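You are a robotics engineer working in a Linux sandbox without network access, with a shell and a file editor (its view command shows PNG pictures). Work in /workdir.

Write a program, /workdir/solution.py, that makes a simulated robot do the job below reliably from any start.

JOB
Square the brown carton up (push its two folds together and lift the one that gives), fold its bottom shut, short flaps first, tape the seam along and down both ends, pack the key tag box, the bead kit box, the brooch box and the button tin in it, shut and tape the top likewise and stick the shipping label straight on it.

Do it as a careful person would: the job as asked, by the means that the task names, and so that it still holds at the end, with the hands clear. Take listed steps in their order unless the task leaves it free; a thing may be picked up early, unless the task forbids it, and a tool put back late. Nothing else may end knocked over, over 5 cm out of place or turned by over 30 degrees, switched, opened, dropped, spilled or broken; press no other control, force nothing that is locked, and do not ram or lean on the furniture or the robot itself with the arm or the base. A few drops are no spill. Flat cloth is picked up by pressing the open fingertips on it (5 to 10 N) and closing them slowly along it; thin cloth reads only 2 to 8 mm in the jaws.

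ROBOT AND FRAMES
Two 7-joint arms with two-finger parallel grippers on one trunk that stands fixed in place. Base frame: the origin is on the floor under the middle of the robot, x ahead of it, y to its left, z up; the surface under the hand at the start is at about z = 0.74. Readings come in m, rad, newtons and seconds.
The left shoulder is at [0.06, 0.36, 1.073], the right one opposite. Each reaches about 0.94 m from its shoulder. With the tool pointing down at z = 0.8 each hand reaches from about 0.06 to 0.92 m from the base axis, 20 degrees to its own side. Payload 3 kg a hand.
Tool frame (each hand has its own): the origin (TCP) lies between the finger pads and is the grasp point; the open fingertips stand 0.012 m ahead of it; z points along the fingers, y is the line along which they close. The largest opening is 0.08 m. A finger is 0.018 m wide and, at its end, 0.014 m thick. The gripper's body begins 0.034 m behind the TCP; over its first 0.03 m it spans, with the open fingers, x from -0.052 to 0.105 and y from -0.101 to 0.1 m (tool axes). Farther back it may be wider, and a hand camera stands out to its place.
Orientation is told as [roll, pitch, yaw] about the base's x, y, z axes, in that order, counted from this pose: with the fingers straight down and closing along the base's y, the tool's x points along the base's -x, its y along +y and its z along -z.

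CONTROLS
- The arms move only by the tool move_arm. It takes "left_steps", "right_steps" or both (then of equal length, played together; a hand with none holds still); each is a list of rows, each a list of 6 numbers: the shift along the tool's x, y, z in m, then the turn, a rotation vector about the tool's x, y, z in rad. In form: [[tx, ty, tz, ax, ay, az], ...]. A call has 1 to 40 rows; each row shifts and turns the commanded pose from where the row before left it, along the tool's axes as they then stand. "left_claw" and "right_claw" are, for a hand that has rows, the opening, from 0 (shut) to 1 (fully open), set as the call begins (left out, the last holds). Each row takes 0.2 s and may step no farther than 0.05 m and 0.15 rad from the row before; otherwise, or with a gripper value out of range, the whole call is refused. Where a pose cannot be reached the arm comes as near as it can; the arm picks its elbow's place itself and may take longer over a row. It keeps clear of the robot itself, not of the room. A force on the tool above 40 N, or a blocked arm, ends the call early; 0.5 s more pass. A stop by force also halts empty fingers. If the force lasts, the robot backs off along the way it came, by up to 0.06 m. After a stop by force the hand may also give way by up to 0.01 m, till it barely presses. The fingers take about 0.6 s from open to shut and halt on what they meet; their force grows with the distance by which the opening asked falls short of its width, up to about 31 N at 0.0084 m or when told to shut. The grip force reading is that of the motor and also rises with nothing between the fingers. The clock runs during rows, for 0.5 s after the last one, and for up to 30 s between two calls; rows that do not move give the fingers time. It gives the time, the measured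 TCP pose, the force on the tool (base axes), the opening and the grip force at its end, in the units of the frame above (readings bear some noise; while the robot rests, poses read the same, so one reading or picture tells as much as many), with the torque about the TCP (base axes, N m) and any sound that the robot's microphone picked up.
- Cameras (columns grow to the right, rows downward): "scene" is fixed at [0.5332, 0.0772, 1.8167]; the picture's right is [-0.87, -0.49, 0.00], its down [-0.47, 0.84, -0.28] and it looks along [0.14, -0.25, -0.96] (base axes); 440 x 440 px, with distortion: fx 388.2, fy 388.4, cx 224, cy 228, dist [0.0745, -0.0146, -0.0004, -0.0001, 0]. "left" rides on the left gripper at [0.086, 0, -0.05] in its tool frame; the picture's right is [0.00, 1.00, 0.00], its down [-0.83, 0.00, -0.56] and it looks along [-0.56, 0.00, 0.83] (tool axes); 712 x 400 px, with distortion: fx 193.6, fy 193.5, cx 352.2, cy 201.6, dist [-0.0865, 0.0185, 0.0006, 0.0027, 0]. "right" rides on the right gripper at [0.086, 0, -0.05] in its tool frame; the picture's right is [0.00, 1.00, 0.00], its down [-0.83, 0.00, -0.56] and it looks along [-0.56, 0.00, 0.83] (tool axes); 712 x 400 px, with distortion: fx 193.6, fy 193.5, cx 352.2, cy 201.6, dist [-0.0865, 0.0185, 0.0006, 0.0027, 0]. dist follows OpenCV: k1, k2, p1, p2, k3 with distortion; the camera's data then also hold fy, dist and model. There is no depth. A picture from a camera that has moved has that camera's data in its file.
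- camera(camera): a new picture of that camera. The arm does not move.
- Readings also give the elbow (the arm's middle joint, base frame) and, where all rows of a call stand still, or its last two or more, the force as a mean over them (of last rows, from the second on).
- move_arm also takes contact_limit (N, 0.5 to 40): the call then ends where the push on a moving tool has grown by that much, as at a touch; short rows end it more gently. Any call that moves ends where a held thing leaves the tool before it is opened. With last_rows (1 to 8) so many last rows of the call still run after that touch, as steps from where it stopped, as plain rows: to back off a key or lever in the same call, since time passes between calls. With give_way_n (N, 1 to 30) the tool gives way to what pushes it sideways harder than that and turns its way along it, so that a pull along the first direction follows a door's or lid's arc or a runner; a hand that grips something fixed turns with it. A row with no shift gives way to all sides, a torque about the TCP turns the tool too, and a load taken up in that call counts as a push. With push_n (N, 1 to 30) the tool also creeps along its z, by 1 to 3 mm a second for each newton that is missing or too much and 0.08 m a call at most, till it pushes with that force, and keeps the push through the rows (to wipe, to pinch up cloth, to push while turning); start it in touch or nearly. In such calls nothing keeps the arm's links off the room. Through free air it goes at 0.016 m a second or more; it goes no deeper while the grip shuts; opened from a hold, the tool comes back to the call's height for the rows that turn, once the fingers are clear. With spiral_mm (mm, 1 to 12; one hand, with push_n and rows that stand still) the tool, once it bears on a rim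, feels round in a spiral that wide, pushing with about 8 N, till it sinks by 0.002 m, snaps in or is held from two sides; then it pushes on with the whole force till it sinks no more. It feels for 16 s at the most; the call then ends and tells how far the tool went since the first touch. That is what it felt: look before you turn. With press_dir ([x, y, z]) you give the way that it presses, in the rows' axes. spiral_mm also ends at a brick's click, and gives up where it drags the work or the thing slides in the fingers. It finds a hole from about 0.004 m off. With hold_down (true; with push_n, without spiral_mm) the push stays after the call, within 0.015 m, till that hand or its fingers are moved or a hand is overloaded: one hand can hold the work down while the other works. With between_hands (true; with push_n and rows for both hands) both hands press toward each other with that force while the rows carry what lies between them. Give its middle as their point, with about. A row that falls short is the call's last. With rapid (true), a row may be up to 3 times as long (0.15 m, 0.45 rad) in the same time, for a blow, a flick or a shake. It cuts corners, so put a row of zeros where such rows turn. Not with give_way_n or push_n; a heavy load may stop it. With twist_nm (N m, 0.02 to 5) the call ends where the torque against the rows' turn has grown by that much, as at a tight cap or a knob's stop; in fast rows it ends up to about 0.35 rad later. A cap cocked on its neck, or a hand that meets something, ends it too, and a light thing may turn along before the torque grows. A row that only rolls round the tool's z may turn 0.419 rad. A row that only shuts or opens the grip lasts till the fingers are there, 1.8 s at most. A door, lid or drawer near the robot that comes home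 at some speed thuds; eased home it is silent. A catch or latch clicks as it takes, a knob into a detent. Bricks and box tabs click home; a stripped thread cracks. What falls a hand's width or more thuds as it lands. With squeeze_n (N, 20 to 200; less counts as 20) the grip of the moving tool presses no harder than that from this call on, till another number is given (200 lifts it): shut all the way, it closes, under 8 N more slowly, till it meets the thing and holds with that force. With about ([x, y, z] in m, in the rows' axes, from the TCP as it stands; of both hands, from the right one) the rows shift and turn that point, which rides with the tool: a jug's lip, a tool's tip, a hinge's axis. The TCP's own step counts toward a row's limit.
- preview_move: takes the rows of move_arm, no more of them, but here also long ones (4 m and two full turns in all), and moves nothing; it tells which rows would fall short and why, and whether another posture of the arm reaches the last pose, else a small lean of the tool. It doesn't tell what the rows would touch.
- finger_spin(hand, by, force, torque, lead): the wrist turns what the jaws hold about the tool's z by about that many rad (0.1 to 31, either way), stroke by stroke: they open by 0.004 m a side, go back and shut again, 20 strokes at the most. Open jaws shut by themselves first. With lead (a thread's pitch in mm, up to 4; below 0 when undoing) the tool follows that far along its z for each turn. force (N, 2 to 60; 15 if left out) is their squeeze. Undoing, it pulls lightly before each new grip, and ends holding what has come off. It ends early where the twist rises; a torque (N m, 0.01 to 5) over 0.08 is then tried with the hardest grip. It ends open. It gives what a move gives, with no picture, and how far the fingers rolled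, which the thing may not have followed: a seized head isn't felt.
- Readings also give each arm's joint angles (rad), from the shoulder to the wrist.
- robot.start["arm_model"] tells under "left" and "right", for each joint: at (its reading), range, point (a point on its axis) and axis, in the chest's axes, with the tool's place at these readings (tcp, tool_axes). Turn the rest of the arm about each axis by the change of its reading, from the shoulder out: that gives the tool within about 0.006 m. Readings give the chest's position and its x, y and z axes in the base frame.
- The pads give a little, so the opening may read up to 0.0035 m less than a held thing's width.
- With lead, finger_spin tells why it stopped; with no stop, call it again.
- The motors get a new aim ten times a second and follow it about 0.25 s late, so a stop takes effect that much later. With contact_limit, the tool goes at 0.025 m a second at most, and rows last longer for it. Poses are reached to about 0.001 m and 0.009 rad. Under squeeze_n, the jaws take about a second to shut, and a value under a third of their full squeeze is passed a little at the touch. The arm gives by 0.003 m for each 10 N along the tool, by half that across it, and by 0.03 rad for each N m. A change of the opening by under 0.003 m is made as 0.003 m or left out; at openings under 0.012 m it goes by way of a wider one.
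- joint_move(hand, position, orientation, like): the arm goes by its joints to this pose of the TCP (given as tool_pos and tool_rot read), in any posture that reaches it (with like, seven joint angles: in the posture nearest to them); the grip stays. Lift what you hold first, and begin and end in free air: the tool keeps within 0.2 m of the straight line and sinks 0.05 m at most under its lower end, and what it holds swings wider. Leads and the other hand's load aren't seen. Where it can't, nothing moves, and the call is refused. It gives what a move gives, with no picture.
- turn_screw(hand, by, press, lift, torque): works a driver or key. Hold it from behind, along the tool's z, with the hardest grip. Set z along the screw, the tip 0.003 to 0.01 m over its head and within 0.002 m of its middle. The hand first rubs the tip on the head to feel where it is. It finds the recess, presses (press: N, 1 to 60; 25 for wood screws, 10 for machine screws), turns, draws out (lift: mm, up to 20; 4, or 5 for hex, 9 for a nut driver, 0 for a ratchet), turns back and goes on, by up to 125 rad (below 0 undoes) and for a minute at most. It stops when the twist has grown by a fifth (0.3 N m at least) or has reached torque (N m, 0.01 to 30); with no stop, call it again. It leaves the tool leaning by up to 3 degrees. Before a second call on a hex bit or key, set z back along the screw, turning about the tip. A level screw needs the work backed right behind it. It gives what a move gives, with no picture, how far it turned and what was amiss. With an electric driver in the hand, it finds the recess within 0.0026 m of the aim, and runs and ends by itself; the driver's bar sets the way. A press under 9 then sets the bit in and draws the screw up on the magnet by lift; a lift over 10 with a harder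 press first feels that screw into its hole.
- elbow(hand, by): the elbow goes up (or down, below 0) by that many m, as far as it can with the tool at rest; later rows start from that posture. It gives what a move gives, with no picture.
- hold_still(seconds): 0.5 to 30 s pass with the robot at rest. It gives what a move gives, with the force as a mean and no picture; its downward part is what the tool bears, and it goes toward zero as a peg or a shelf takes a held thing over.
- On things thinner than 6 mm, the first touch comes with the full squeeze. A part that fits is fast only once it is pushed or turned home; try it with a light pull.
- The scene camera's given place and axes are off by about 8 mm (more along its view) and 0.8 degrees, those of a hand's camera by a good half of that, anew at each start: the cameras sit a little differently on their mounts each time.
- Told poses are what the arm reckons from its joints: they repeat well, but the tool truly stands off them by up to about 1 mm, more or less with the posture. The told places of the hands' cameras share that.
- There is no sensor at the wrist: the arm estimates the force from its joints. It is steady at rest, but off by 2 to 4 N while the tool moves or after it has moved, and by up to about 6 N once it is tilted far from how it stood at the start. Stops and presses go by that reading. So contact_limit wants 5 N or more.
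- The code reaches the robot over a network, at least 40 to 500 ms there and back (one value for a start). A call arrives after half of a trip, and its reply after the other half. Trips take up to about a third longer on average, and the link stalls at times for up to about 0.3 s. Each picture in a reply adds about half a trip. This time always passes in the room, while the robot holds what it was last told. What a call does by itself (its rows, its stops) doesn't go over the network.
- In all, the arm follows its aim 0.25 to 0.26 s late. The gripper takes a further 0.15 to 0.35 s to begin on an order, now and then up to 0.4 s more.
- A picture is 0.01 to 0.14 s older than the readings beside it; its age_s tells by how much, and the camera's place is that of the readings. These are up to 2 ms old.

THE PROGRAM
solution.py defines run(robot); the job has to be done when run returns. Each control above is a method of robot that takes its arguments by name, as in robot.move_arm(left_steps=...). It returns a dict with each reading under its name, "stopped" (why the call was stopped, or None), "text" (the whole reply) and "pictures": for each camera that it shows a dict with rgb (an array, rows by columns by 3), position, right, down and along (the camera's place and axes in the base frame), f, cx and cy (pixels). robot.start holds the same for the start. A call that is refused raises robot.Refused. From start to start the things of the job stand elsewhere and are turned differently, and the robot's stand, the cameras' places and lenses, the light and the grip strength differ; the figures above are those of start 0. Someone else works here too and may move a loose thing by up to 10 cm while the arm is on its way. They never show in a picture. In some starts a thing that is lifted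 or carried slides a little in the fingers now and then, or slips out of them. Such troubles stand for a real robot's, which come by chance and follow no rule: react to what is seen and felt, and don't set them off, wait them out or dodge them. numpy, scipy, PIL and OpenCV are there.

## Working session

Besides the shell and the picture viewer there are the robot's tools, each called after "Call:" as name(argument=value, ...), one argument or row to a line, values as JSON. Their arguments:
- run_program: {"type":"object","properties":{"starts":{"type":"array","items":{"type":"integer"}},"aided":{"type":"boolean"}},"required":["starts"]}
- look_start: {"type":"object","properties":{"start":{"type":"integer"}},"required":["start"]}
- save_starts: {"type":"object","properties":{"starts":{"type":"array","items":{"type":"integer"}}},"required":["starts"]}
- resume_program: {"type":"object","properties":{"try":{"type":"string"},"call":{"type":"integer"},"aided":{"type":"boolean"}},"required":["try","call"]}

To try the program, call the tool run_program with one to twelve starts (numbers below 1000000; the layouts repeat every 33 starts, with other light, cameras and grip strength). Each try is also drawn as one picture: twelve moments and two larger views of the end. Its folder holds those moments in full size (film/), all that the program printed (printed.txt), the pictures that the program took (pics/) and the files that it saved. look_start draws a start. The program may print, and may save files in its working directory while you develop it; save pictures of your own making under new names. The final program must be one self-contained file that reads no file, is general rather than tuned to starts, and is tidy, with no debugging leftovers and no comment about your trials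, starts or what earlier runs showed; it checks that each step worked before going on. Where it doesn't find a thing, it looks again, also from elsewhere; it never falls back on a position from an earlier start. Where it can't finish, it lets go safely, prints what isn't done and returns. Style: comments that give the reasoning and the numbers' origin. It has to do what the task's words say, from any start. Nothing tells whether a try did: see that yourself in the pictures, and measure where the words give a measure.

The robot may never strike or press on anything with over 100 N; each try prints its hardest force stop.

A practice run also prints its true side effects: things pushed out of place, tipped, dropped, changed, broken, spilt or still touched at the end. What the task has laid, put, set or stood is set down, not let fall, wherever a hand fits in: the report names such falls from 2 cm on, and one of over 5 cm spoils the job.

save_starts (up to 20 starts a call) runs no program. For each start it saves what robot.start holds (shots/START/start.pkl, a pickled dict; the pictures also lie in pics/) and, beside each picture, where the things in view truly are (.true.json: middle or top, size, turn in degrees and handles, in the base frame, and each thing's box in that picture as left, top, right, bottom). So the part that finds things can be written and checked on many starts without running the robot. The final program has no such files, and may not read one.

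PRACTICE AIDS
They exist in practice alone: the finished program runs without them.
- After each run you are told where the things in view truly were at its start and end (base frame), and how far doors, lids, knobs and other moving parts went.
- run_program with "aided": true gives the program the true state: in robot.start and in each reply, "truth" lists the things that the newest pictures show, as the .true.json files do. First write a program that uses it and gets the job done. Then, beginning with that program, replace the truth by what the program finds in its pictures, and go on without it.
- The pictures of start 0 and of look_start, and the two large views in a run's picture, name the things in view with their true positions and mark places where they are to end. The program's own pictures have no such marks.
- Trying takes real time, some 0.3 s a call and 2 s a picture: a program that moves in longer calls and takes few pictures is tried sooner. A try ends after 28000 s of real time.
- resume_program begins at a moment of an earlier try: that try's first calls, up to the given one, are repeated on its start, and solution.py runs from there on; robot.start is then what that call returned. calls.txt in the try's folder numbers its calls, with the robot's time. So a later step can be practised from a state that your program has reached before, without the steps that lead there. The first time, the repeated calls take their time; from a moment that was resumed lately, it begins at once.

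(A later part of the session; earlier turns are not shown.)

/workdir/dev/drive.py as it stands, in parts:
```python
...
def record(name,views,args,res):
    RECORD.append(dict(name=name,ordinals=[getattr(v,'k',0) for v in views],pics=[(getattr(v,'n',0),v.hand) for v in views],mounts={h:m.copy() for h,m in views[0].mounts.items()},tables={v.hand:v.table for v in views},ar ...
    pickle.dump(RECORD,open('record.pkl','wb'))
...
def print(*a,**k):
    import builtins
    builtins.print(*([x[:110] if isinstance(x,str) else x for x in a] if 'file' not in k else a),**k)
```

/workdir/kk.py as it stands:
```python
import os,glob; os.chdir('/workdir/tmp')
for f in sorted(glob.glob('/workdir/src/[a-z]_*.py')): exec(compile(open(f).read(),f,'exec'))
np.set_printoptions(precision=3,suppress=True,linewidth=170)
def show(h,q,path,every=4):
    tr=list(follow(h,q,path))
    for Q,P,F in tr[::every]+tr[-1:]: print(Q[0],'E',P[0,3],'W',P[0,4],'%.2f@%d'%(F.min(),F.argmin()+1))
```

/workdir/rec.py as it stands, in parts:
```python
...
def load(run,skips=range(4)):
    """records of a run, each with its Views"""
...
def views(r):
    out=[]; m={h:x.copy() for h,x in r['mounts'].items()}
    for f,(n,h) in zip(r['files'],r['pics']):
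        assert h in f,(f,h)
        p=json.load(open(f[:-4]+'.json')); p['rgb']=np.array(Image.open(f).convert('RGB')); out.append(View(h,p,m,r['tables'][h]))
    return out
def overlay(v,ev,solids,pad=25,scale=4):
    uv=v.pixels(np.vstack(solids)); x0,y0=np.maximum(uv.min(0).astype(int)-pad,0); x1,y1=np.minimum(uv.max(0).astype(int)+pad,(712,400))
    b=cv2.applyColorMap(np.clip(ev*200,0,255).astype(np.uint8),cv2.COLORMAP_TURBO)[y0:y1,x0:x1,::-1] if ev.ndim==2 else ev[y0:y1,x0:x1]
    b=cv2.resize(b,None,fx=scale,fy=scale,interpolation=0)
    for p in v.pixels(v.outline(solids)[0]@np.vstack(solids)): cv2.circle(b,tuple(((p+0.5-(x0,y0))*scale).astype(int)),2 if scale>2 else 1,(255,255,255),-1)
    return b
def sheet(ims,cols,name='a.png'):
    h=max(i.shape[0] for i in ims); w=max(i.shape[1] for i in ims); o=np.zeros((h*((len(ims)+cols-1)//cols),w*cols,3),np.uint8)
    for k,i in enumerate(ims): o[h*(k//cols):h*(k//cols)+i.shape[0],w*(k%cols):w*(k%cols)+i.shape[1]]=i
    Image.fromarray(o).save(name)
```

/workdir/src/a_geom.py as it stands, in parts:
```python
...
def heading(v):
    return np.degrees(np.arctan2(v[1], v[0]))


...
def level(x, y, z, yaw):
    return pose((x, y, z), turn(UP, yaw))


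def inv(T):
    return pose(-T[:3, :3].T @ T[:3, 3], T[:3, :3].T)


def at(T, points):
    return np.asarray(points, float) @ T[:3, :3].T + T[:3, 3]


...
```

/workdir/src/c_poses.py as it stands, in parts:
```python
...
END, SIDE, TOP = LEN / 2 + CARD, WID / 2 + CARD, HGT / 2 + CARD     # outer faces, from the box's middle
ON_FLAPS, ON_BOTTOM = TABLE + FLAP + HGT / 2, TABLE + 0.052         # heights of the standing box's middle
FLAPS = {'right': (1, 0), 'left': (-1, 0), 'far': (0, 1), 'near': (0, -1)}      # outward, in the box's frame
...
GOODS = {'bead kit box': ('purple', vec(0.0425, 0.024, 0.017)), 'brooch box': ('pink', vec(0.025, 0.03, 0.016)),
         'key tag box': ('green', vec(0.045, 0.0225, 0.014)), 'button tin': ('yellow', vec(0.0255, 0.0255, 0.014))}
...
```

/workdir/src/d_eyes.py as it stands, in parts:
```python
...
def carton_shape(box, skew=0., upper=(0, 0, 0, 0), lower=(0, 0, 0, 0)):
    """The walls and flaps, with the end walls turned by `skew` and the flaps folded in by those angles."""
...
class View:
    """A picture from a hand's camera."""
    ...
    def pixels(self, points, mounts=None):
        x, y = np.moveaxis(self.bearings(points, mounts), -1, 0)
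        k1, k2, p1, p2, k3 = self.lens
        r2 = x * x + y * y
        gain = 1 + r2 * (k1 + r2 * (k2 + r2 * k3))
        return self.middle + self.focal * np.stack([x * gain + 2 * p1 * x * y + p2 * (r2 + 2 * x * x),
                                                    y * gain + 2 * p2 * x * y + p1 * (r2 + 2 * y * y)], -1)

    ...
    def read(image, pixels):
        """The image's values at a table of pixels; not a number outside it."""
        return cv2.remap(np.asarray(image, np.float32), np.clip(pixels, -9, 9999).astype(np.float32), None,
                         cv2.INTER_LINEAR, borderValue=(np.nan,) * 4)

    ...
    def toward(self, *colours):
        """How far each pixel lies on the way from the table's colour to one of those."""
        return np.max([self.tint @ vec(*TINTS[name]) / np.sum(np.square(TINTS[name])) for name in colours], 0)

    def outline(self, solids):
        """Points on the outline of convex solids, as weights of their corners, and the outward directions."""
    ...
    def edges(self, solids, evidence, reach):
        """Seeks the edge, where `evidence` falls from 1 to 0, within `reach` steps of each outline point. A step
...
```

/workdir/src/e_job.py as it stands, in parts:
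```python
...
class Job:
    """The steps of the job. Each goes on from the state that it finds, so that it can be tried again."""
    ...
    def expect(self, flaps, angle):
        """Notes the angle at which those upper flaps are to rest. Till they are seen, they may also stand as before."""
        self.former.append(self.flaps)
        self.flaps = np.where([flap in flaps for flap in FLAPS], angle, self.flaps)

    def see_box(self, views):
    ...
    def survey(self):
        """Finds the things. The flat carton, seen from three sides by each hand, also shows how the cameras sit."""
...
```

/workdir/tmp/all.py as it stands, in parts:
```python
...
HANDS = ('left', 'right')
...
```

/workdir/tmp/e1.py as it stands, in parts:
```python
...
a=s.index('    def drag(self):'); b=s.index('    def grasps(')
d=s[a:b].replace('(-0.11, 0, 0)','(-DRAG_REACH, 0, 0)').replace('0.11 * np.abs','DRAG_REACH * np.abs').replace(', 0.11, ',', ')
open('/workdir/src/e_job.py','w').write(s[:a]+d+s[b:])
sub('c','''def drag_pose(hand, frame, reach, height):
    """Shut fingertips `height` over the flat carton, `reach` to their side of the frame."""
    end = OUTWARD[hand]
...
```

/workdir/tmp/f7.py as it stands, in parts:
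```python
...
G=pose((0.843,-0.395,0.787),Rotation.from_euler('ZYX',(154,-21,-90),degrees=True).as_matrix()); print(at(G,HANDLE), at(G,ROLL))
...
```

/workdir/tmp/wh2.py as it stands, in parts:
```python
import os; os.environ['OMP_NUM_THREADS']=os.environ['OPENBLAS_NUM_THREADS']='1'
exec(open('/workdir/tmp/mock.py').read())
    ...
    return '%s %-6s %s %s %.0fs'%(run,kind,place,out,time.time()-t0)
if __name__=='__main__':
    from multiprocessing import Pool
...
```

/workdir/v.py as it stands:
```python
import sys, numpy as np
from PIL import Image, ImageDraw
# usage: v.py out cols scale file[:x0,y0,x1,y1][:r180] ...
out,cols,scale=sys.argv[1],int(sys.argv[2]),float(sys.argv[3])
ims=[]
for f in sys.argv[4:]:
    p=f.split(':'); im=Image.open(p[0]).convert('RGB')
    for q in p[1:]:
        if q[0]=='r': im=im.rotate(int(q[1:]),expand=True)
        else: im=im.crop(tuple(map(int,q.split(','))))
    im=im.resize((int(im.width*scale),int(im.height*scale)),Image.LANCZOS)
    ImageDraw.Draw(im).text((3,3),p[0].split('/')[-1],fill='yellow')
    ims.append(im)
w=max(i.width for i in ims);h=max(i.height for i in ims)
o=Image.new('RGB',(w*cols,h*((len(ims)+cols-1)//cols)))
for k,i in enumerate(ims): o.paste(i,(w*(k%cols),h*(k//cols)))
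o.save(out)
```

View /workdir/runs/137_start100/film.png

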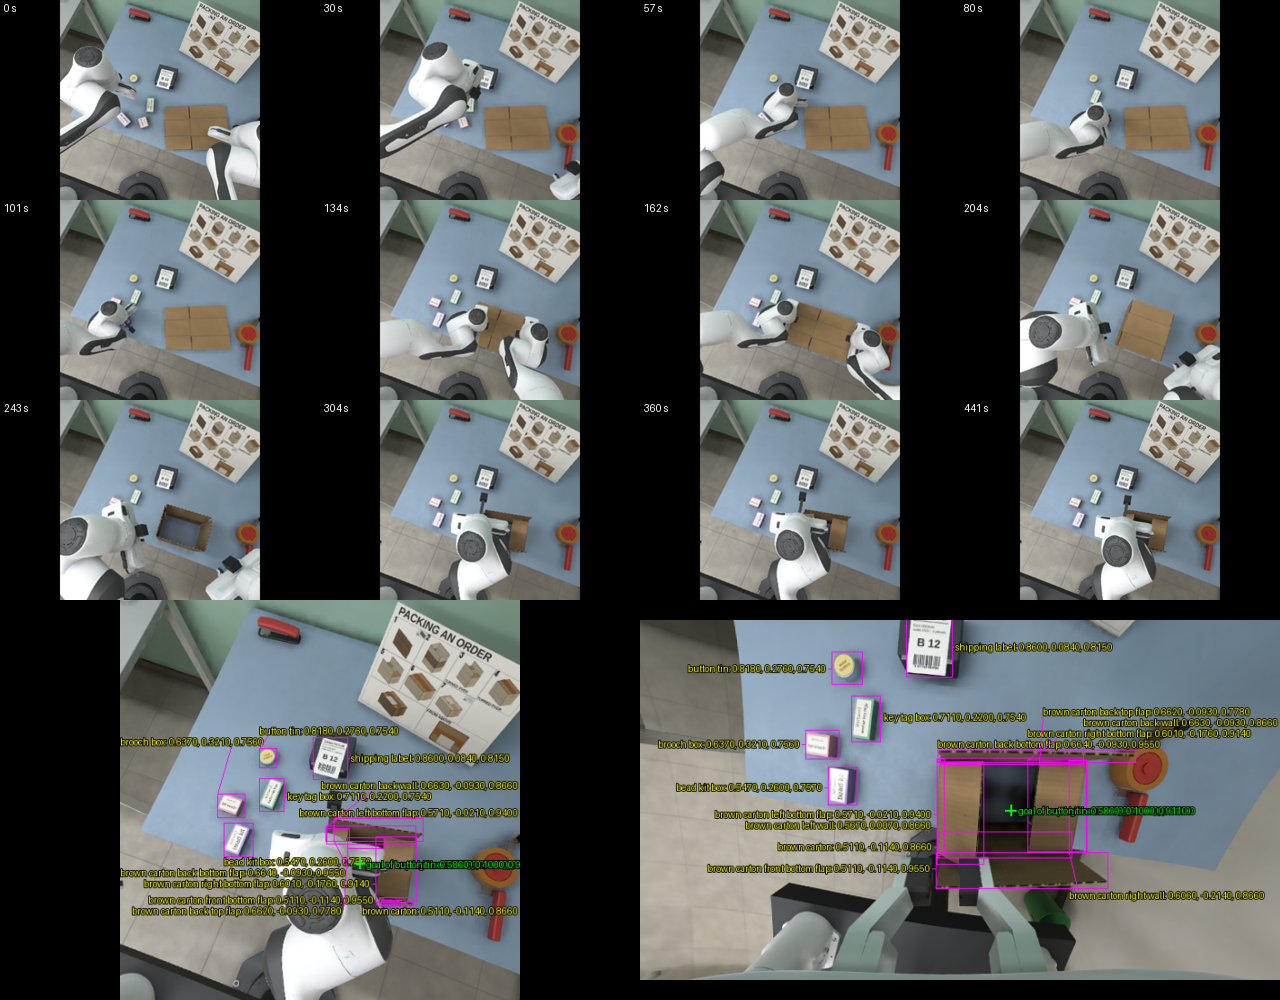

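```bash
cd /workdir; sed -n 1,178p src/d_eyes.py; sed -n '/^def find_carton/,/^def taped/p' src/d_eyes.py; sed -n '/    def survey(self/,/    def fixtures(self/p' src/e_job.py
```

```text
# ---------------------------------------------------------------- seeing
# A colour is told by its tint: the logarithms of red over green and of blue over green, less the table's.
# That takes out shade and the camera's colour cast. The tints below were measured on the things.

TINTS = {'table': (0, 0), 'white': (0.125, -0.13), 'brown': (0.34, -0.445), 'green': (-0.15, -0.23),
         'purple': (0.29, 0.23), 'pink': (0.45, 0.01), 'yellow': (0.23, -0.545), 'red': (1.13, -0.23),
         'orange': (0.58, -1.12)}
CELL = 0.005
GRID = np.stack(np.meshgrid(np.arange(0.3, 1.1, CELL), np.arange(-0.85, 0.6, CELL), indexing='ij'), -1)
PADS = vec(0, 0.0325, 0.1018)           # the middle between the open fingers' pads in a rightly set camera's frame
CUBE = np.array([(x, y, z) for x in (-1, 1) for y in (-1, 1) for z in (-1, 1)])


def cell_of(place):
    return tuple(np.round((place - GRID[0, 0]) / CELL).astype(int))


def block(frame, middle, half):
    return at(frame, middle + CUBE * half)


def drum(frame, middle, radius, half):
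    return at(frame, [middle + vec(radius * cosd(a), radius * sind(a), z) for a in range(0, 360, 15)
                      for z in (-half, half)])


def carton_shape(box, skew=0., upper=(0, 0, 0, 0), lower=(0, 0, 0, 0)):
    """The walls and flaps, with the end walls turned by `skew` and the flaps folded in by those angles."""
    panels, across = [], vec(sind(skew), cosd(skew), 0)
    for (x, y), *folds in zip(FLAPS.values(), upper, lower):
        middle = vec(x * (END - CARD / 2), 0, 0) + y * (SIDE - CARD / 2) * across
        along, half = (across, SIDE) if x else (vec(1, 0, 0), END)
        outward = np.cross(along, UP) * (x or -y)
        panels.append(block(box @ pose(middle, axes(UP, along)), 0, (half, CARD / 2, HGT / 2)))
        for fold, up in zip(folds, (UP, -UP)):
            flap = pose(middle + up * HGT / 2, axes(up * cosd(fold) - outward * sind(fold), along))
            panels.append(block(box @ flap, UP * FLAP / 2, (half - CARD, CARD / 2, FLAP / 2)))
    return panels


def flat_shape(flat):
    """The walls, and the flaps, which are a little narrower. It rests 2 degrees open, which lifts the right fold."""
    fold, crease, gap = (LEN + WID) / 2, (LEN - WID) / 2, WID * sind(2)
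    return [at(flat, [(x, y, z) for y in (-half, half) for x, z in (
        (-fold - beyond, 0), (-fold - beyond, 2 * CARD), (-crease, 2 * CARD + gap), (fold + beyond, 2 * CARD + gap),
        (fold + beyond, gap), (crease, 0))]) for beyond, half in ((0.002, HGT / 2), (-0.001, HGT / 2 + FLAP))]


def gun_shape(gun):
    """Handle, roll, the bright plate under them, and the roller with the tape that runs to it."""
    plate = ((-0.042, -0.032), (-0.042, 0.024), (0.068, 0.024), (0.15, -0.046), (0.145, -0.055))
    return [block(gun, HANDLE, (0.0665, 0.011, 0.014)), drum(gun, ROLL, ROLL_RADIUS, 0.025),
            at(gun, [(x, y, z) for x, y in plate for z in (-0.029, -0.027)]),
            np.vstack([drum(gun, ROLLER, ROLLER_RADIUS, 0.027), block(gun, (0.05, -0.04, 0), (0, 0.005, 0.025))])]


class View:
    """A picture from a hand's camera."""

    def __init__(self, hand, picture, mounts, table=None):
        self.hand, self.mounts, self.found = hand, mounts, {}
        self.told = pose(picture['position'], axes(picture['along'], picture['right']))
        self.focal, self.middle = vec(picture['f'], picture['fy']), vec(picture['cx'], picture['cy'])
        self.lens = picture['dist']
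        logs = np.log(cv2.GaussianBlur(np.asarray(picture['rgb'], np.float32), (0, 0), 0.7) + 4)
        colours = np.dstack([logs[..., 0] - logs[..., 1], logs[..., 2] - logs[..., 1], logs.mean(2)])
        if table is None:
            # The table is the bluest of what fills much of the middle of the work area.
            seen = self.read(colours, self.pixels(np.insert(GRID[52:110, 50:250], 2, TABLE, 2))).reshape(-1, 3)
            seen = seen[np.isfinite(seen[:, 0])]
            table = np.median(seen[seen[:, 1] - seen[:, 0] > np.median(seen[:, 1] - seen[:, 0])], 0)
        self.table, self.tint, self.light = table, (colours - table)[..., :2], np.exp(colours[..., 2] - table[2])

    def bearings(self, points, mounts=None):
        """Where the points lie on a plane 1 m before the camera."""
        mount = (mounts or self.mounts)[self.hand]
        local = at(inv(self.told @ placed(PADS + mount[:3], Rotation.from_rotvec(mount[3:]).as_matrix(), PADS)), points)
        return local[..., :2] / np.maximum(local[..., 2:], 1e-3)

    def pixels(self, points, mounts=None):
        x, y = np.moveaxis(self.bearings(points, mounts), -1, 0)
        k1, k2, p1, p2, k3 = self.lens
        r2 = x * x + y * y
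        gain = 1 + r2 * (k1 + r2 * (k2 + r2 * k3))
        return self.middle + self.focal * np.stack([x * gain + 2 * p1 * x * y + p2 * (r2 + 2 * x * x),
                                                    y * gain + 2 * p2 * x * y + p1 * (r2 + 2 * y * y)], -1)

    @staticmethod
    def read(image, pixels):
        """The image's values at a table of pixels; not a number outside it."""
        return cv2.remap(np.asarray(image, np.float32), np.clip(pixels, -9, 9999).astype(np.float32), None,
                         cv2.INTER_LINEAR, borderValue=(np.nan,) * 4)

    def shows(self, colour):
        """Where the picture is nearer to that colour than to any other."""
        if not self.found:
            nearest = np.argmin([((self.tint - tint) ** 2).sum(2) for tint in TINTS.values()], 0)
            self.found = {name: nearest == i for i, name in enumerate(TINTS)}
            # Black has any tint. It is told from shade by being less than half as bright as things near it.
            self.found['black'] = self.light < 0.42 * ndimage.maximum_filter(self.light, 41)
        return self.found[colour]

    def toward(self, *colours):
        """How far each pixel lies on the way from the table's colour to one of those."""
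        return np.max([self.tint @ vec(*TINTS[name]) / np.sum(np.square(TINTS[name])) for name in colours], 0)

    def outline(self, solids):
        """Points on the outline of convex solids, as weights of their corners, and the outward directions."""
        corners, first = np.vstack(solids), np.cumsum([0] + [len(solid) for solid in solids])
        plane = self.bearings(corners) * self.focal
        hulls = [n + cv2.convexHull(plane[n:m].astype(np.float32), returnPoints=False)[:, 0]
                 for n, m in zip(first, first[1:])]
        begin, end = np.concatenate(hulls), np.concatenate([np.roll(hull, -1) for hull in hulls])
        lengths = np.linalg.norm(plane[end] - plane[begin], axis=1) + 1e-9
        outward = (plane[end] - plane[begin])[:, ::-1] * (1, -1) / lengths[:, None]
        counts = np.minimum(np.round(lengths / 4), 60).astype(int)
        edge = np.repeat(np.arange(len(begin)), counts)
        share = ((np.arange(len(edge)) - np.repeat(np.cumsum(counts) - counts, counts) + 0.5) / counts[edge])[:, None]
        ends = np.eye(len(corners))[begin[edge]], np.eye(len(corners))[end[edge]]
        weights = (1 - share) * ends[0] + share * ends[1]
        # A point is on the outline if the place 1.5 pixels outside it lies in no solid.
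        beyond = (self.bearings(weights @ corners) * self.focal + 1.5 * outward[edge]) @ outward.T
        beyond -= (plane[begin] * outward).sum(1)
        free = (np.maximum.reduceat(beyond, np.cumsum([0] + [len(hull) for hull in hulls[:-1]]), 1) > 0).all(1)
        way = self.pixels((weights + 0.01 * (ends[1] - ends[0])) @ corners) - self.pixels(weights @ corners)
        return weights[free], (way[:, ::-1] * (1, -1) / np.linalg.norm(way + 1e-12, axis=1)[:, None])[free]

    def edges(self, solids, evidence, reach):
        """Seeks the edge, where `evidence` falls from 1 to 0, within `reach` steps of each outline point. A step
        is a pixel, or 0.002 m where that is more. Gives the points' weights, their outward steps, by how many
        of those the edges lie out, and how many were sought."""
        weights, outward = self.outline(solids)
        if not len(weights):
            return weights, outward, np.zeros(0), 0
        points, steps = weights @ np.vstack(solids), np.arange(-reach - 3, reach + 4)
        zoom = np.maximum(1, 0.002 * self.focal[0] / np.linalg.norm(points - self.told[:3, 3], axis=1))[:, None]
        profile = self.read(evidence, self.pixels(points)[:, None] + (outward * zoom)[:, None] * steps[:, None])
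        stretch = np.lib.stride_tricks.sliding_window_view(profile, 6, 1)
        inner, here, after, outer = stretch[..., :3].max(2), stretch[..., 2], stretch[..., 3], stretch[..., 3:].min(2)
        half = (inner + outer) / 2
        crossing = (inner > 0.65) & (here >= half) & (after < half) & (outer < 0.3 * np.maximum(inner, 1))
        offsets = np.where(crossing, steps[2:-3] + (here - half) / np.where(crossing, here - after, 1), np.inf)
        offsets = offsets[np.arange(len(offsets)), np.abs(offsets).argmin(1)]
        hit = np.isfinite(offsets)
        return weights[hit], (outward / zoom)[hit], offsets[hit], np.isfinite(profile[:, reach + 3]).sum()


def fit(views, evidence, shape, guess, doubt, reaches=(16, 10, 6, 4, 3, 2), calibrate=False):
    """Changes the numbers `guess`, each uncertain by its `doubt`, till the outline of shape(numbers) lies on the
    edges in the views. Gives the numbers and the share of the outline that lies within a pixel of an edge.
    One more number is fitted, the fringe that blur adds to an outline, and on demand the cameras' mounts."""
    mounts, size = views[0].mounts, len(guess)
    if calibrate:
        guess, doubt = np.r_[(guess, *mounts.values())], np.r_[doubt, np.tile(np.repeat((0.0002, 0.006), 3), 2)]
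    guess, doubt = np.r_[guess, 0], np.r_[doubt, 0.2]
    numbers, support = guess, 0.

    def mounted(trial):
        return dict(zip(HANDS, trial[size:-1].reshape(2, 6))) if calibrate else mounts

    def outwardness(trial):
        corners = np.vstack(shape(trial[:size]))
        return trial[-1] + np.concatenate([(view.pixels(weights @ corners, mounted(trial)) * outward).sum(1)
                                           for view, (weights, outward, _, _) in zip(views, found)])

    for reach in reaches:
        solids = shape(numbers[:size])
        found = [view.edges(solids, image, reach) for view, image in zip(views, evidence)]
        offsets, before = np.concatenate([edges[2] for edges in found]) - numbers[-1], outwardness(numbers)
        if len(offsets) < 8:
            return numbers[:size], 0.
        slopes = np.column_stack([(outwardness(numbers + step) - before) * 100 for step in np.diag(doubt / 100)])
        change = np.zeros(len(numbers))
        for _ in range(6):
            # Edges far off the outline belong to something else, and weigh little.
            weighted = slopes.T / (1 + ((offsets - slopes @ change) / (reach / 4)) ** 2)
def find_carton(views, frame_of, guess, uppers, lower):
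    """The squared-up carton near the level pose `guess`; frame_of(level pose, skew) gives the box's frame, and
    `uppers` are the ways in which the upper flaps may stand, the likeliest first. Gives the level pose, the skew
    and the flaps' angles, or None."""
    def shape(numbers):
        return carton_shape(frame_of(level(*numbers[:2], guess[2, 3], numbers[2]), numbers[3]), numbers[3],
                            numbers[4:], lower)
    evidence, doubt = [view.toward('brown') for view in views], (0.03, 0.03, 15, 8, 5, 5, 5, 5)
    firsts = [np.r_[guess[:2, 3], heading(guess[:3, 0]), 0, upper] for upper in uppers]
    # A flap that stands before other card makes no difference to the outline, and then the likeliest way counts.
    tried = [fit(views, evidence, shape, first, doubt) for first in firsts]
    numbers, support = max(tried, key=lambda result: result[1] + 0.03 * (result is tried[0]))
    if support < 0.4:
        shifts = [(x, y, 0, 0, 0, 0, 0, 0) for x in sweep(-0.1, 0.1, 0.05) for y in sweep(-0.1, 0.1, 0.05)]
        numbers, support = best_fit(views, evidence, shape,
                                    [first + shift for first in firsts for shift in shifts], doubt)
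    return (level(*numbers[:2], guess[2, 3], numbers[2]), numbers[3], numbers[4:]) if support >= 0.3 else None


def taped(views, box, end):
    def survey(self):
        """Finds the things. The flat carton, seen from three sides by each hand, also shows how the cameras sit."""
        views = list(self.views.values())
        for x, away in ((0.65, 0.46), (0.58, 0.56)):
            for y, azimuth in ((0.3, 0), (0.05, 50), (0, 100)):
                views += self.look({hand: view_pose(vec(x, -0.15 - y * OUTWARD[hand], TABLE),
                                                    azimuth * OUTWARD[hand], away)
                                    for hand in HANDS})
            for hand in HANDS:
                self.mounts[hand] = np.r_[camera_shift([view for view in views if view.hand == hand]), 0, 0, 0]
            self.table = find_table(views)
            self.flat = find_flat(views, self.table)
            self.goods = {name: find_good(views, self.table, name, self.half[name]) for name in GOODS}
            self.gun, self.label = find_gun(views, self.table), find_label(views, self.table)
            things = {'flat carton': self.flat, 'tape gun': self.gun, 'label': self.label, **self.goods}
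            missing = [name for name, place in things.items() if place is None]
            if not missing:
                break
        else:
            raise Trouble('not to be seen: ' + ', '.join(missing))
        columns = self.table[:, (GRID[0, :, 1] > -0.35) & (GRID[0, :, 1] < 0)]
        self.front = GRID[0, 0, 0] + CELL * np.median(columns.argmax(0))
        self.leaflet = find_leaflet(views, self.table, self.label)
        self.arms.fixtures = self.fixtures()

    # ------------------------------------------------------------ making room

    def fixtures(self):
```

```bash
cd /workdir; ls runs/137_start100/pics | grep png | tr '\n' ' '; cat rec.py; cat runs/137_start100/pics/148_right.json | head -c 700; python3 v.py tmp/o.png 2 1 runs/137_start100/pics/{136_right,135_left,148_right,149_left,160_right,161_left}.png
```

```text
000_left.png 000_right.png 000_scene.png 006_left.png 007_right.png 015_left.png 016_right.png 022_left.png 023_right.png 031_left.png 046_left.png 060_left.png 077_left.png 078_right.png 087_left.png 088_right.png 094_left.png 095_right.png 119_left.png 120_right.png 135_left.png 136_right.png 148_right.png 149_left.png 160_right.png 161_left.png 171_right.png 172_left.png 189_left.png 190_right.png 210_left.png 211_right.png 230_left.png 231_right.png exec(open('/workdir/kk.py').read())
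import pickle,sys,json,re
from PIL import Image
def load(run,skips=range(4)):
    """records of a run, each with its Views"""
    d=glob.glob('/workdir/runs/%s'%run)[0]; R=pickle.load(open(d+'/record.pkl','rb'))
    files=sorted(glob.glob(d+'/pics/*.png'),key=lambda f:int(f.split('/')[-1].split('_')[0]))
    later=[f for f in files if not f.split('/')[-1].startswith('000')]
    total=max(k for r in R for k in r['ordinals'])
    hands=[(k,p[1]) for r in R for p,k in zip(r['pics'],r['ordinals']) if p[0]]
    for skip in skips:
        if all(k+skip<len(later) and h in later[k+skip].split('/')[-1] for k,h in hands): break
    later=later[skip:]
    order=sorted({p for r in R for p in r['pics'] if p[0]})
    name={}
    for r in R:
        for p,k in zip(r['pics'],r.get('ordinals',[])): 
            if p[0]: name[p]=later[k]
    for k,p in enumerate(order): name.setdefault(p,later[k] if k<len(later) else None)
    cache={}
    for r in R:
        r['files']=[name[p] if p[0] else d+'/pics/000_%s.png'%p[1] for p in r['pics']]
    return R
def views(r):
    out=[]; m={h:x.copy() for h,x in r['mounts'].items()}
    for f,(n,h) in zip(r['files'],r['pics']):
        assert h in f,(f,h)
        p=json.load(open(f[:-4]+'.json')); p['rgb']=np.array(Image.open(f).convert('RGB')); out.append(View(h,p,m,r['tables'][h]))
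    return out
def overlay(v,ev,solids,pad=25,scale=4):
    uv=v.pixels(np.vstack(solids)); x0,y0=np.maximum(uv.min(0).astype(int)-pad,0); x1,y1=np.minimum(uv.max(0).astype(int)+pad,(712,400))
    b=cv2.applyColorMap(np.clip(ev*200,0,255).astype(np.uint8),cv2.COLORMAP_TURBO)[y0:y1,x0:x1,::-1] if ev.ndim==2 else ev[y0:y1,x0:x1]
    b=cv2.resize(b,None,fx=scale,fy=scale,interpolation=0)
    for p in v.pixels(v.outline(solids)[0]@np.vstack(solids)): cv2.circle(b,tuple(((p+0.5-(x0,y0))*scale).astype(int)),2 if scale>2 else 1,(255,255,255),-1)
    return b
def sheet(ims,cols,name='a.png'):
    h=max(i.shape[0] for i in ims); w=max(i.shape[1] for i in ims); o=np.zeros((h*((len(ims)+cols-1)//cols),w*cols,3),np.uint8)
    for k,i in enumerate(ims): o[h*(k//cols):h*(k//cols)+i.shape[0],w*(k%cols):w*(k%cols)+i.shape[1]]=i
    Image.fromarray(o).save(name)
{"position": [0.44, -0.3301, 1.199], "right": [-0.8212, 0.5708, 0.0005], "down": [0.3329, 0.4783, 0.8127], "along": [0.4636, 0.6675, -0.5827], "f": 193.6, "cx": 352.2, "cy": 201.6, "fy": 193.5, "dist": [-0.0865, 0.0185, 0.0006, 0.0027, 0], "model": "radial", "age_s": 0.093}
```

View /workdir/tmp/o.png

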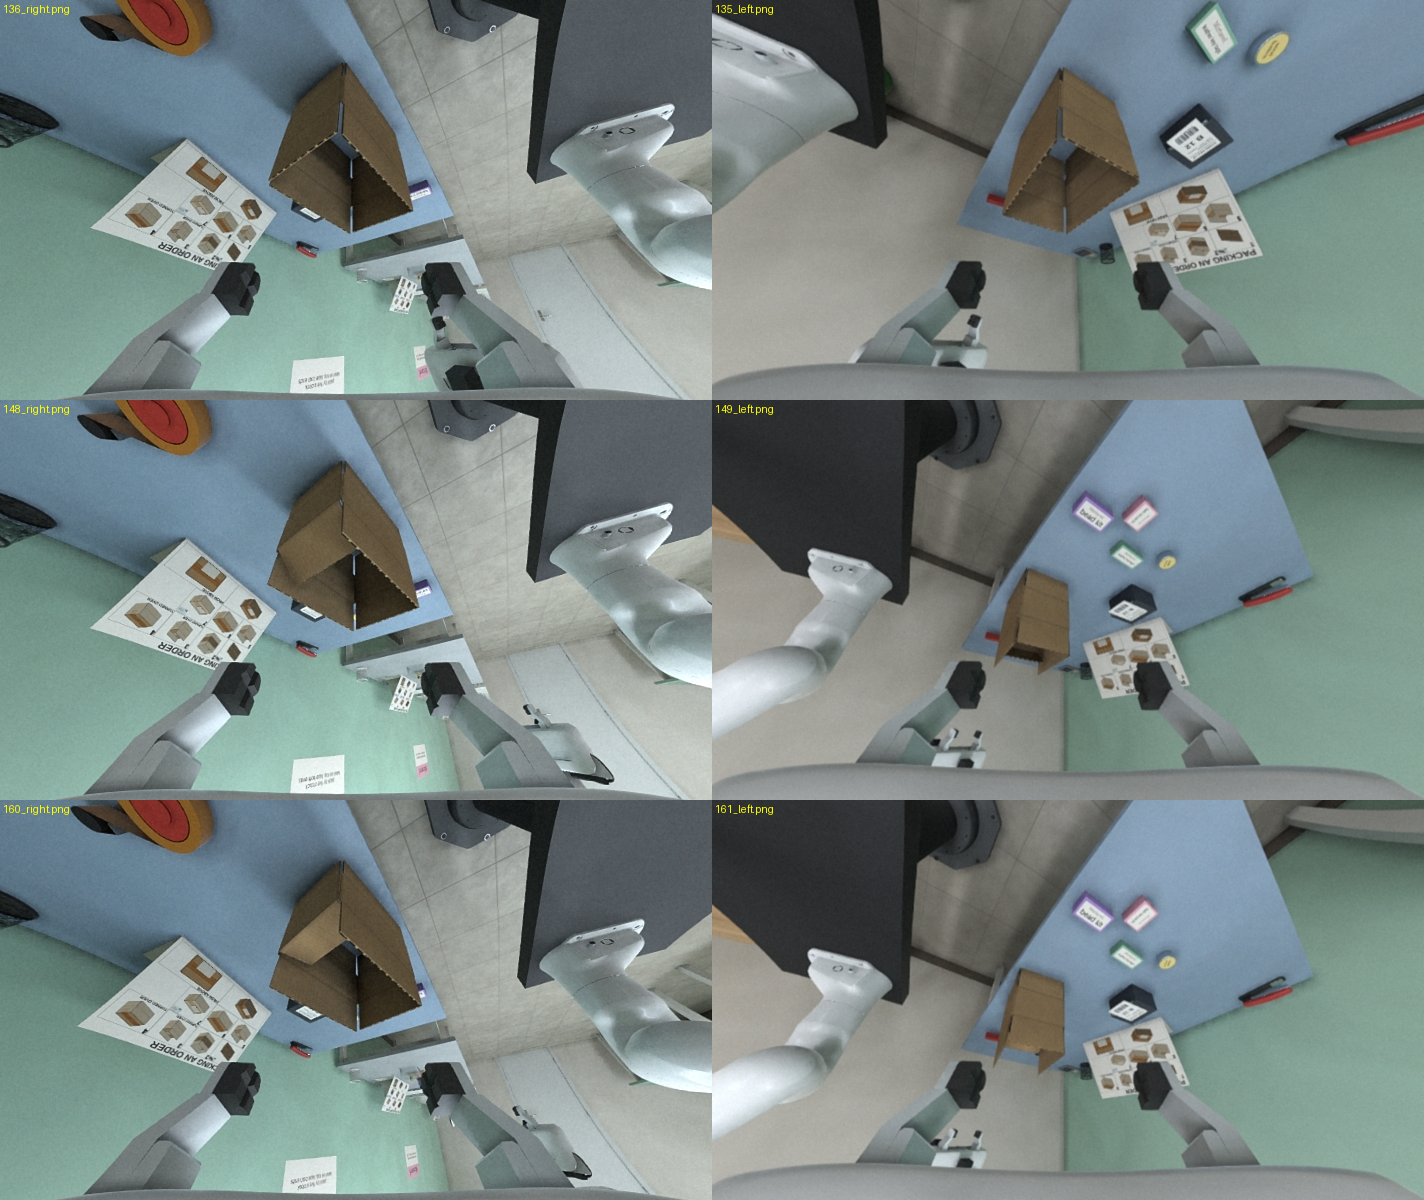

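```bash
cd /workdir; cat > tmp/rp.py <<'EOF'
exec(open('/workdir/rec.py').read())
def pic(run,name):
    f='/workdir/runs/%s/pics/%s'%(run,name); p=json.load(open(f+'.json')); p['rgb']=np.array(Image.open(f+'.png').convert('RGB')); return p
def names(run): return sorted((f.split('/')[-1][:-4] for f in glob.glob('/workdir/runs/%s/pics/*.png'%run) if 'scene' not in f),key=lambda n:int(n.split('_')[0]))
def surveyed(run):
    """a job after the survey of a clean run"""
    N=names(run); job=Job.__new__(Job); job.mounts={h:np.zeros(6) for h in HANDS}; job.half={n:h for n,(_,h) in GOODS.items()}
    job.views={h:View(h,pic(run,'000_'+h),job.mounts) for h in HANDS}; rest=iter(N[2:]); job.arms=type('A',(),{})()
    job.view=lambda n:View(n.split('_')[1],pic(run,n),job.mounts,job.views[n.split('_')[1]].table)
    job.look=lambda poses:[job.view(next(rest)) for _ in poses]; job.survey(); return job
EOF
cat > tmp/t100.py <<'EOF'
exec(open('/workdir/tmp/rp.py').read())
job=surveyed('137_start100'); job.box=level(0.586,-0.1,ON_FLAPS,-82); job.bottom=0; job.flaps=np.zeros(4); job.former=[]
_fit=fit
def fit(*a,**k):
    r=_fit(*a,**k); print('     from',np.round(a[3][4:]),'->',np.round(r[0],3),'s%.3f'%r[1]); return r
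for pair,exp in ((('135_left','136_right'),None),(('148_right','149_left'),'right'),(('160_right','161_left'),88),(('171_right','172_left'),'left'),(('189_left','190_right'),None),(('210_left','211_right'),None)):
    if exp==88: job.flaps[0]=88
    elif exp: job.expect([exp],45)
    V=[job.view(n) for n in pair]; job.see_box(V); print(pair,np.round(job.flaps))
ims=[]
for n in ('171_right','172_left','190_right','189_left'):
    v=job.view(n)
    for fl in ([88,0,0,0],[88,46,0,0]): ims.append(overlay(v,v.toward('brown'),carton_shape(job.box,2.6,fl),pad=10,scale=2))
sheet(ims,4)
EOF
cd tmp; python3 t100.py
```

```text
     from [0. 0. 0. 0.] -> [  0.602  -0.102 -87.685  -0.647   3.48    3.759  -0.476   0.294] s0.773
('135_left', '136_right') [ 0.  0. -0.  0.]
     from [45.  0. -0.  0.] -> [  0.595  -0.105 -84.501   1.895  50.23    3.29   -2.41    0.244] s0.683
     from [ 0.  0. -0.  0.] -> [  0.595  -0.105 -84.5     1.25    4.737   3.295  -2.083  -0.116] s0.596
('148_right', '149_left') [50.  0. -0.  0.]
     from [88.  0. -0.  0.] -> [  0.585  -0.11  -80.132   0.914  88.117   2.424  -3.912   1.37 ] s0.751
('160_right', '161_left') [88.  0. -0.  0.]
     from [88. 45. -0.  0.] -> [  0.587  -0.106 -80.519   0.699  86.37   48.718  -3.723   1.199] s0.666
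     from [88.  0. -0.  0.] -> [  0.587  -0.106 -80.284   0.758  86.539  -1.266  -4.508   0.781] s0.708
('171_right', '172_left') [87. -0. -0.  0.]
     from [87. -0. -0.  0.] -> [  0.587  -0.106 -80.076   2.487  85.72    1.426  -3.132   1.879] s0.604
('189_left', '190_right') [86.  0. -0.  0.]
     from [86.  0. -0.  0.] -> [  0.587  -0.106 -80.028   2.64   84.082   1.734  -3.089   1.875] s0.589
('210_left', '211_right') [84.  0. -0.  0.]
```

View /workdir/tmp/a.png

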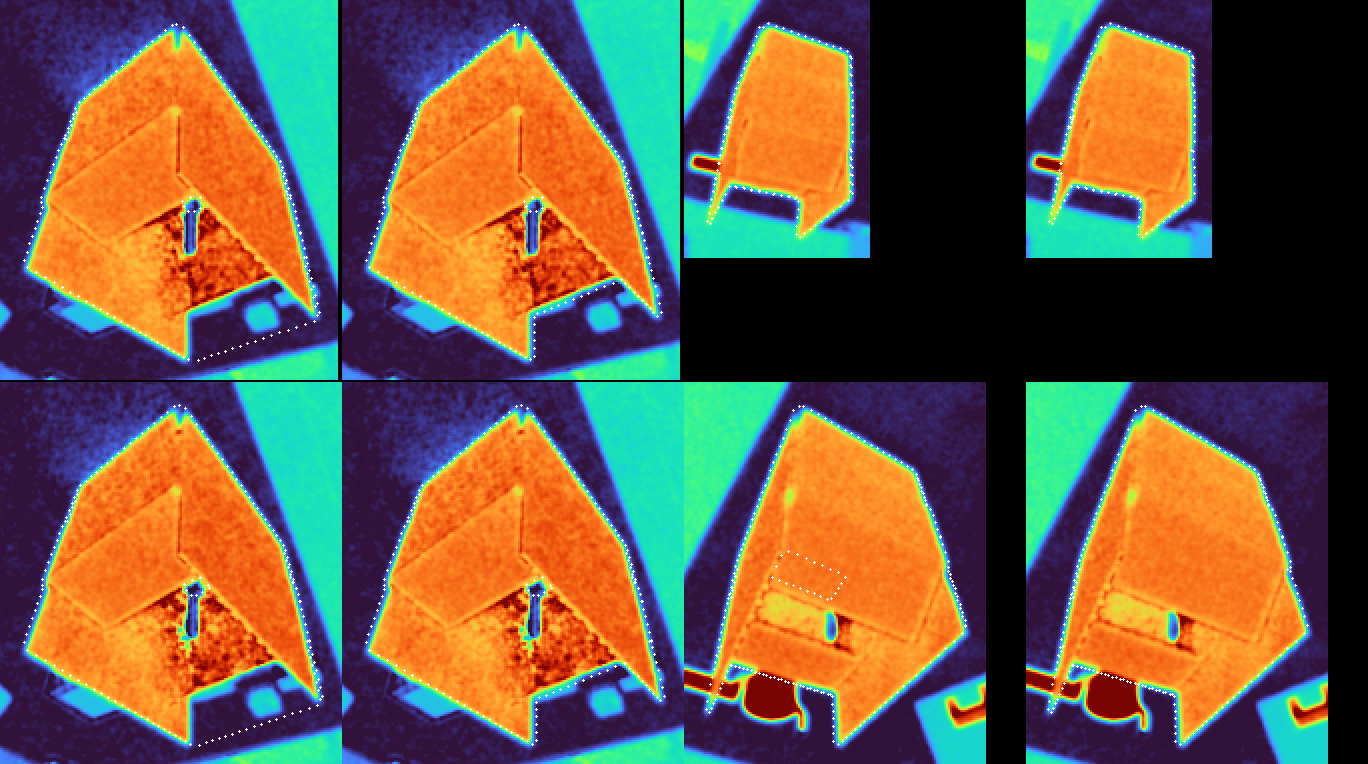

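```bash
cd /workdir; sed -n 178,200p src/d_eyes.py; cat > tmp/hyp.py <<'EOF'
import os; os.environ['OMP_NUM_THREADS']=os.environ['OPENBLAS_NUM_THREADS']='1'
exec(open('/workdir/tmp/rp.py').read())
cv2.setNumThreads(1)
def true_flaps(r):
    T=r['truth']; B=r['res'][0]; fl={}
    for n,t in T.items():
        if n.endswith('flap'):
            p=at(inv(B),t['pivot'])
            if p[2]>0.03: fl[max(FLAPS,key=lambda f:np.dot(FLAPS[f],p[:2]/(END,SIDE)))]=t['now']
    return np.array([fl.get(f,np.nan) for f in FLAPS])
def measures(V,E,solids):
    out=[]
    for reach in (3,5):
        F=[v.edges(solids,e,reach) for v,e in zip(V,E)]; out.append((sum(len(f[2]) for f in F),sum(f[3] for f in F)))
    bad=0
    for v,e in zip(V,E):
        w,o=v.outline(solids); p=v.pixels(w@np.vstack(solids)); prof=v.read(e,p[:,None]+o[:,None]*np.array([-3,3.])[:,None])
        bad+=(prof[:,0]<0.4).sum()+(np.abs(prof[:,1]-1)<0.25).sum()
    return [out[0][0]/out[0][1],out[1][0]/out[1][1],out[0][1]-out[0][0],bad]
def one(run):
    rows=[]
    try: R=load(run)
    except Exception: return rows
    for k,r in enumerate(R):
        if r['name']!='find_carton' or r['args'][0] or r['res'] is None or np.ndim(r['args'][2])<2 or len(r['args'][2])<2: continue
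        _,guess,uppers,lower=r['args']
        if np.abs(uppers[1:]-uppers[0]).max()<20: continue
        try: V=views(r)
        except Exception: continue
        E=[v.toward('brown') for v in V]
        shape=lambda n:carton_shape(level(*n[:2],guess[2,3],n[2]),n[3],n[4:],lower); res=[]
        for u in uppers:
            n,s=fit(V,E,shape,np.r_[guess[:2,3],heading(guess[:3,0]),0,u],(0.03,0.03,15,8,5,5,5,5)); res.append(np.r_[n[4:],s,measures(V,E,shape(n))])
        rows.append((run,k,uppers,true_flaps(r),np.array(res)))
    return rows
if __name__=='__main__':
    from multiprocessing import Pool
    runs=[d.split('/')[-2] for d in sorted(glob.glob('/workdir/runs/1[23]*/record.pkl'))]
    A=sum(Pool(2).map(one,runs,1),[]); pickle.dump(A,open('hyp.pkl','wb')); print(len(runs),len(A))
EOF
cd tmp; time timeout 550 python3 hyp.py
```

```text
            weighted = slopes.T / (1 + ((offsets - slopes @ change) / (reach / 4)) ** 2)
            change = np.linalg.solve(weighted @ slopes + np.eye(len(numbers)),
                                     weighted @ offsets - (numbers - guess) / doubt)
        numbers = numbers + change * doubt
        mounts.update(mounted(numbers))
        support = np.sum(np.abs(offsets - slopes @ change) < 1) / sum(edges[3] for edges in found)
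    return numbers[:size], support


def best_fit(views, evidence, shape, guesses, doubt):
    tried = [fit(views, evidence, shape, guess, doubt, (16, 8, 4, 2)) for guess in guesses]
    return fit(views, evidence, shape, max(tried, key=lambda result: result[1])[0], doubt, (4, 3, 2))


def share_of(views, colours, height):
    """For each place of GRID at that height, the share of the views that show one of the colours there."""
    layers = []
    for view in views:
        pixels = view.pixels(np.insert(GRID, 2, height, 2))
        aside, down = np.moveaxis((pixels - view.middle) / view.focal, -1, 0)
        hidden = (down > 0.28) & (np.abs(aside) > 0.28) | (down > 0.8)      # by the open fingers, by the hand
        hidden |= np.linalg.norm(GRID - view.told[:2, 3], axis=2) > 0.65     # too far off to tell
        layers.append(np.where(hidden, np.nan, view.read(np.any([view.shows(name) for name in colours], 0), pixels)))
43 293
real	0m38.331s
user	1m3.782s
sys	0m1.048s
```

```bash
cd /workdir/tmp; cat > hyp2.py <<'EOF'
import pickle,numpy as np,collections
A=pickle.load(open('hyp.pkl','rb')); G=collections.defaultdict(list)
for run,k,U,T,R in A:
    d=np.abs(U[1]-U[0])>20
    if not d.any(): continue
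    key=(tuple(np.round(U[0][d]/15)*15),tuple(np.nonzero(d)[0]))
    right=None if np.isnan(T[d]).all() else int(np.nanmax(np.abs(U[1]-T)[d])<np.nanmax(np.abs(U[0]-T)[d]))
    if right==1: print('former is right:',run,k,np.round(U),np.round(T),np.round(R[0,4:]-R[1,4:],3)); continue
    G[key].append(R[0,4:]-R[1,4:])
for key,v in sorted(G.items(),key=lambda kv:kv[0][1]):
    v=np.array(v); print([int(x) for x in key[0]],[int(x) for x in key[1]],len(v),' | '.join('%s min %.3f med %.3f'%(n,(s*v[:,i]).min(),np.median(s*v[:,i])) for i,(n,s) in enumerate((('s1',1),('s3',1),('s5',1),('miss',-1),('bad',-1)))))
EOF
python3 hyp2.py; cat >> t100.py <<'EOF'
exec(open('hyp.py').read().split('def one')[0].split('cv2.setNumThreads(1)')[1])
for pair in (('171_right','172_left'),('189_left','190_right')):
  V=[job.view(n) for n in pair]; E=[v.toward('brown') for v in V]; shape=lambda n:carton_shape(level(*n[:2],ON_FLAPS,n[2]),n[3],n[4:])
  for u in ([88,45,0,0],[88,0,0,0]):
    n,s=_fit(V,E,shape,np.r_[0.585,-0.11,-80,0,u],(0.03,0.03,15,8,5,5,5,5)); print(u,round(s,3),np.round(measures(V,E,shape(n)),3))
EOF
python3 t100.py | tail -4
```

```text
former is right: 121_start5 62 [[ 88.  89.  45. -17.]
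 [ 88.  89.  -3. -17.]] [ 50.  86.   1. -18.] [-2.85e-01 -3.34e-01 -3.06e-01  1.86e+02  3.05e+02]
former is right: 121_start5 63 [[ 89.  89.  45. -13.]
 [ 89.  89.  -2. -13.]] [ 50.  86.   1. -18.] [-1.58e-01 -2.30e-01 -2.20e-01  1.44e+02  3.17e+02]
[90] [0] 8 s1 min -0.017 med 0.036 | s3 min -0.040 med 0.022 | s5 min -0.043 med 0.030 | miss min -14.000 med 7.000 | bad min -4.000 med 5.000
[45] [0] 41 s1 min -0.020 med 0.044 | s3 min -0.025 med 0.045 | s5 min -0.025 med 0.049 | miss min -8.000 med 14.000 | bad min -6.000 med 11.000
[90] [1] 8 s1 min 0.034 med 0.052 | s3 min 0.034 med 0.057 | s5 min 0.036 med 0.057 | miss min 7.000 med 18.500 | bad min 5.000 med 17.000
[45] [1] 41 s1 min -0.028 med 0.043 | s3 min -0.018 med 0.056 | s5 min -0.012 med 0.055 | miss min -6.000 med 18.000 | bad min 6.000 med 19.000
[45] [2] 48 s1 min -0.079 med 0.039 | s3 min -0.019 med 0.128 | s5 min -0.019 med 0.121 | miss min -11.000 med 34.000 | bad min -6.000 med 39.500
[90, 90] [2, 3] 49 s1 min -0.020 med 0.051 | s3 min -0.008 med 0.075 | s5 min -0.002 med 0.073 | miss min -8.000 med 24.000 | bad min 16.000 med 29.000
[45] [3] 48 s1 min 0.039 med 0.091 | s3 min 0.082 med 0.113 | s5 min 0.077 med 0.108 | miss min 34.000 med 44.000 | bad min 37.000 med 46.000
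[-75] [3] 24 s1 min 0.045 med 0.128 | s3 min 0.064 med 0.153 | s5 min 0.063 med 0.151 | miss min 38.000 med 70.000 | bad min 101.000 med 110.500
[-15] [3] 24 s1 min 0.157 med 0.201 | s3 min 0.187 med 0.201 | s5 min 0.187 med 0.201 | miss min 60.000 med 64.000 | bad min -1.000 med 65.000
[88, 45, 0, 0] 0.672 [ 0.871  0.877 40.    10.   ]
[88, 0, 0, 0] 0.711 [ 0.828  0.838 52.    27.   ]
[88, 45, 0, 0] 0.672 [ 0.852  0.857 55.    19.   ]
[88, 0, 0, 0] 0.603 [ 0.789  0.794 81.    58.   ]
```

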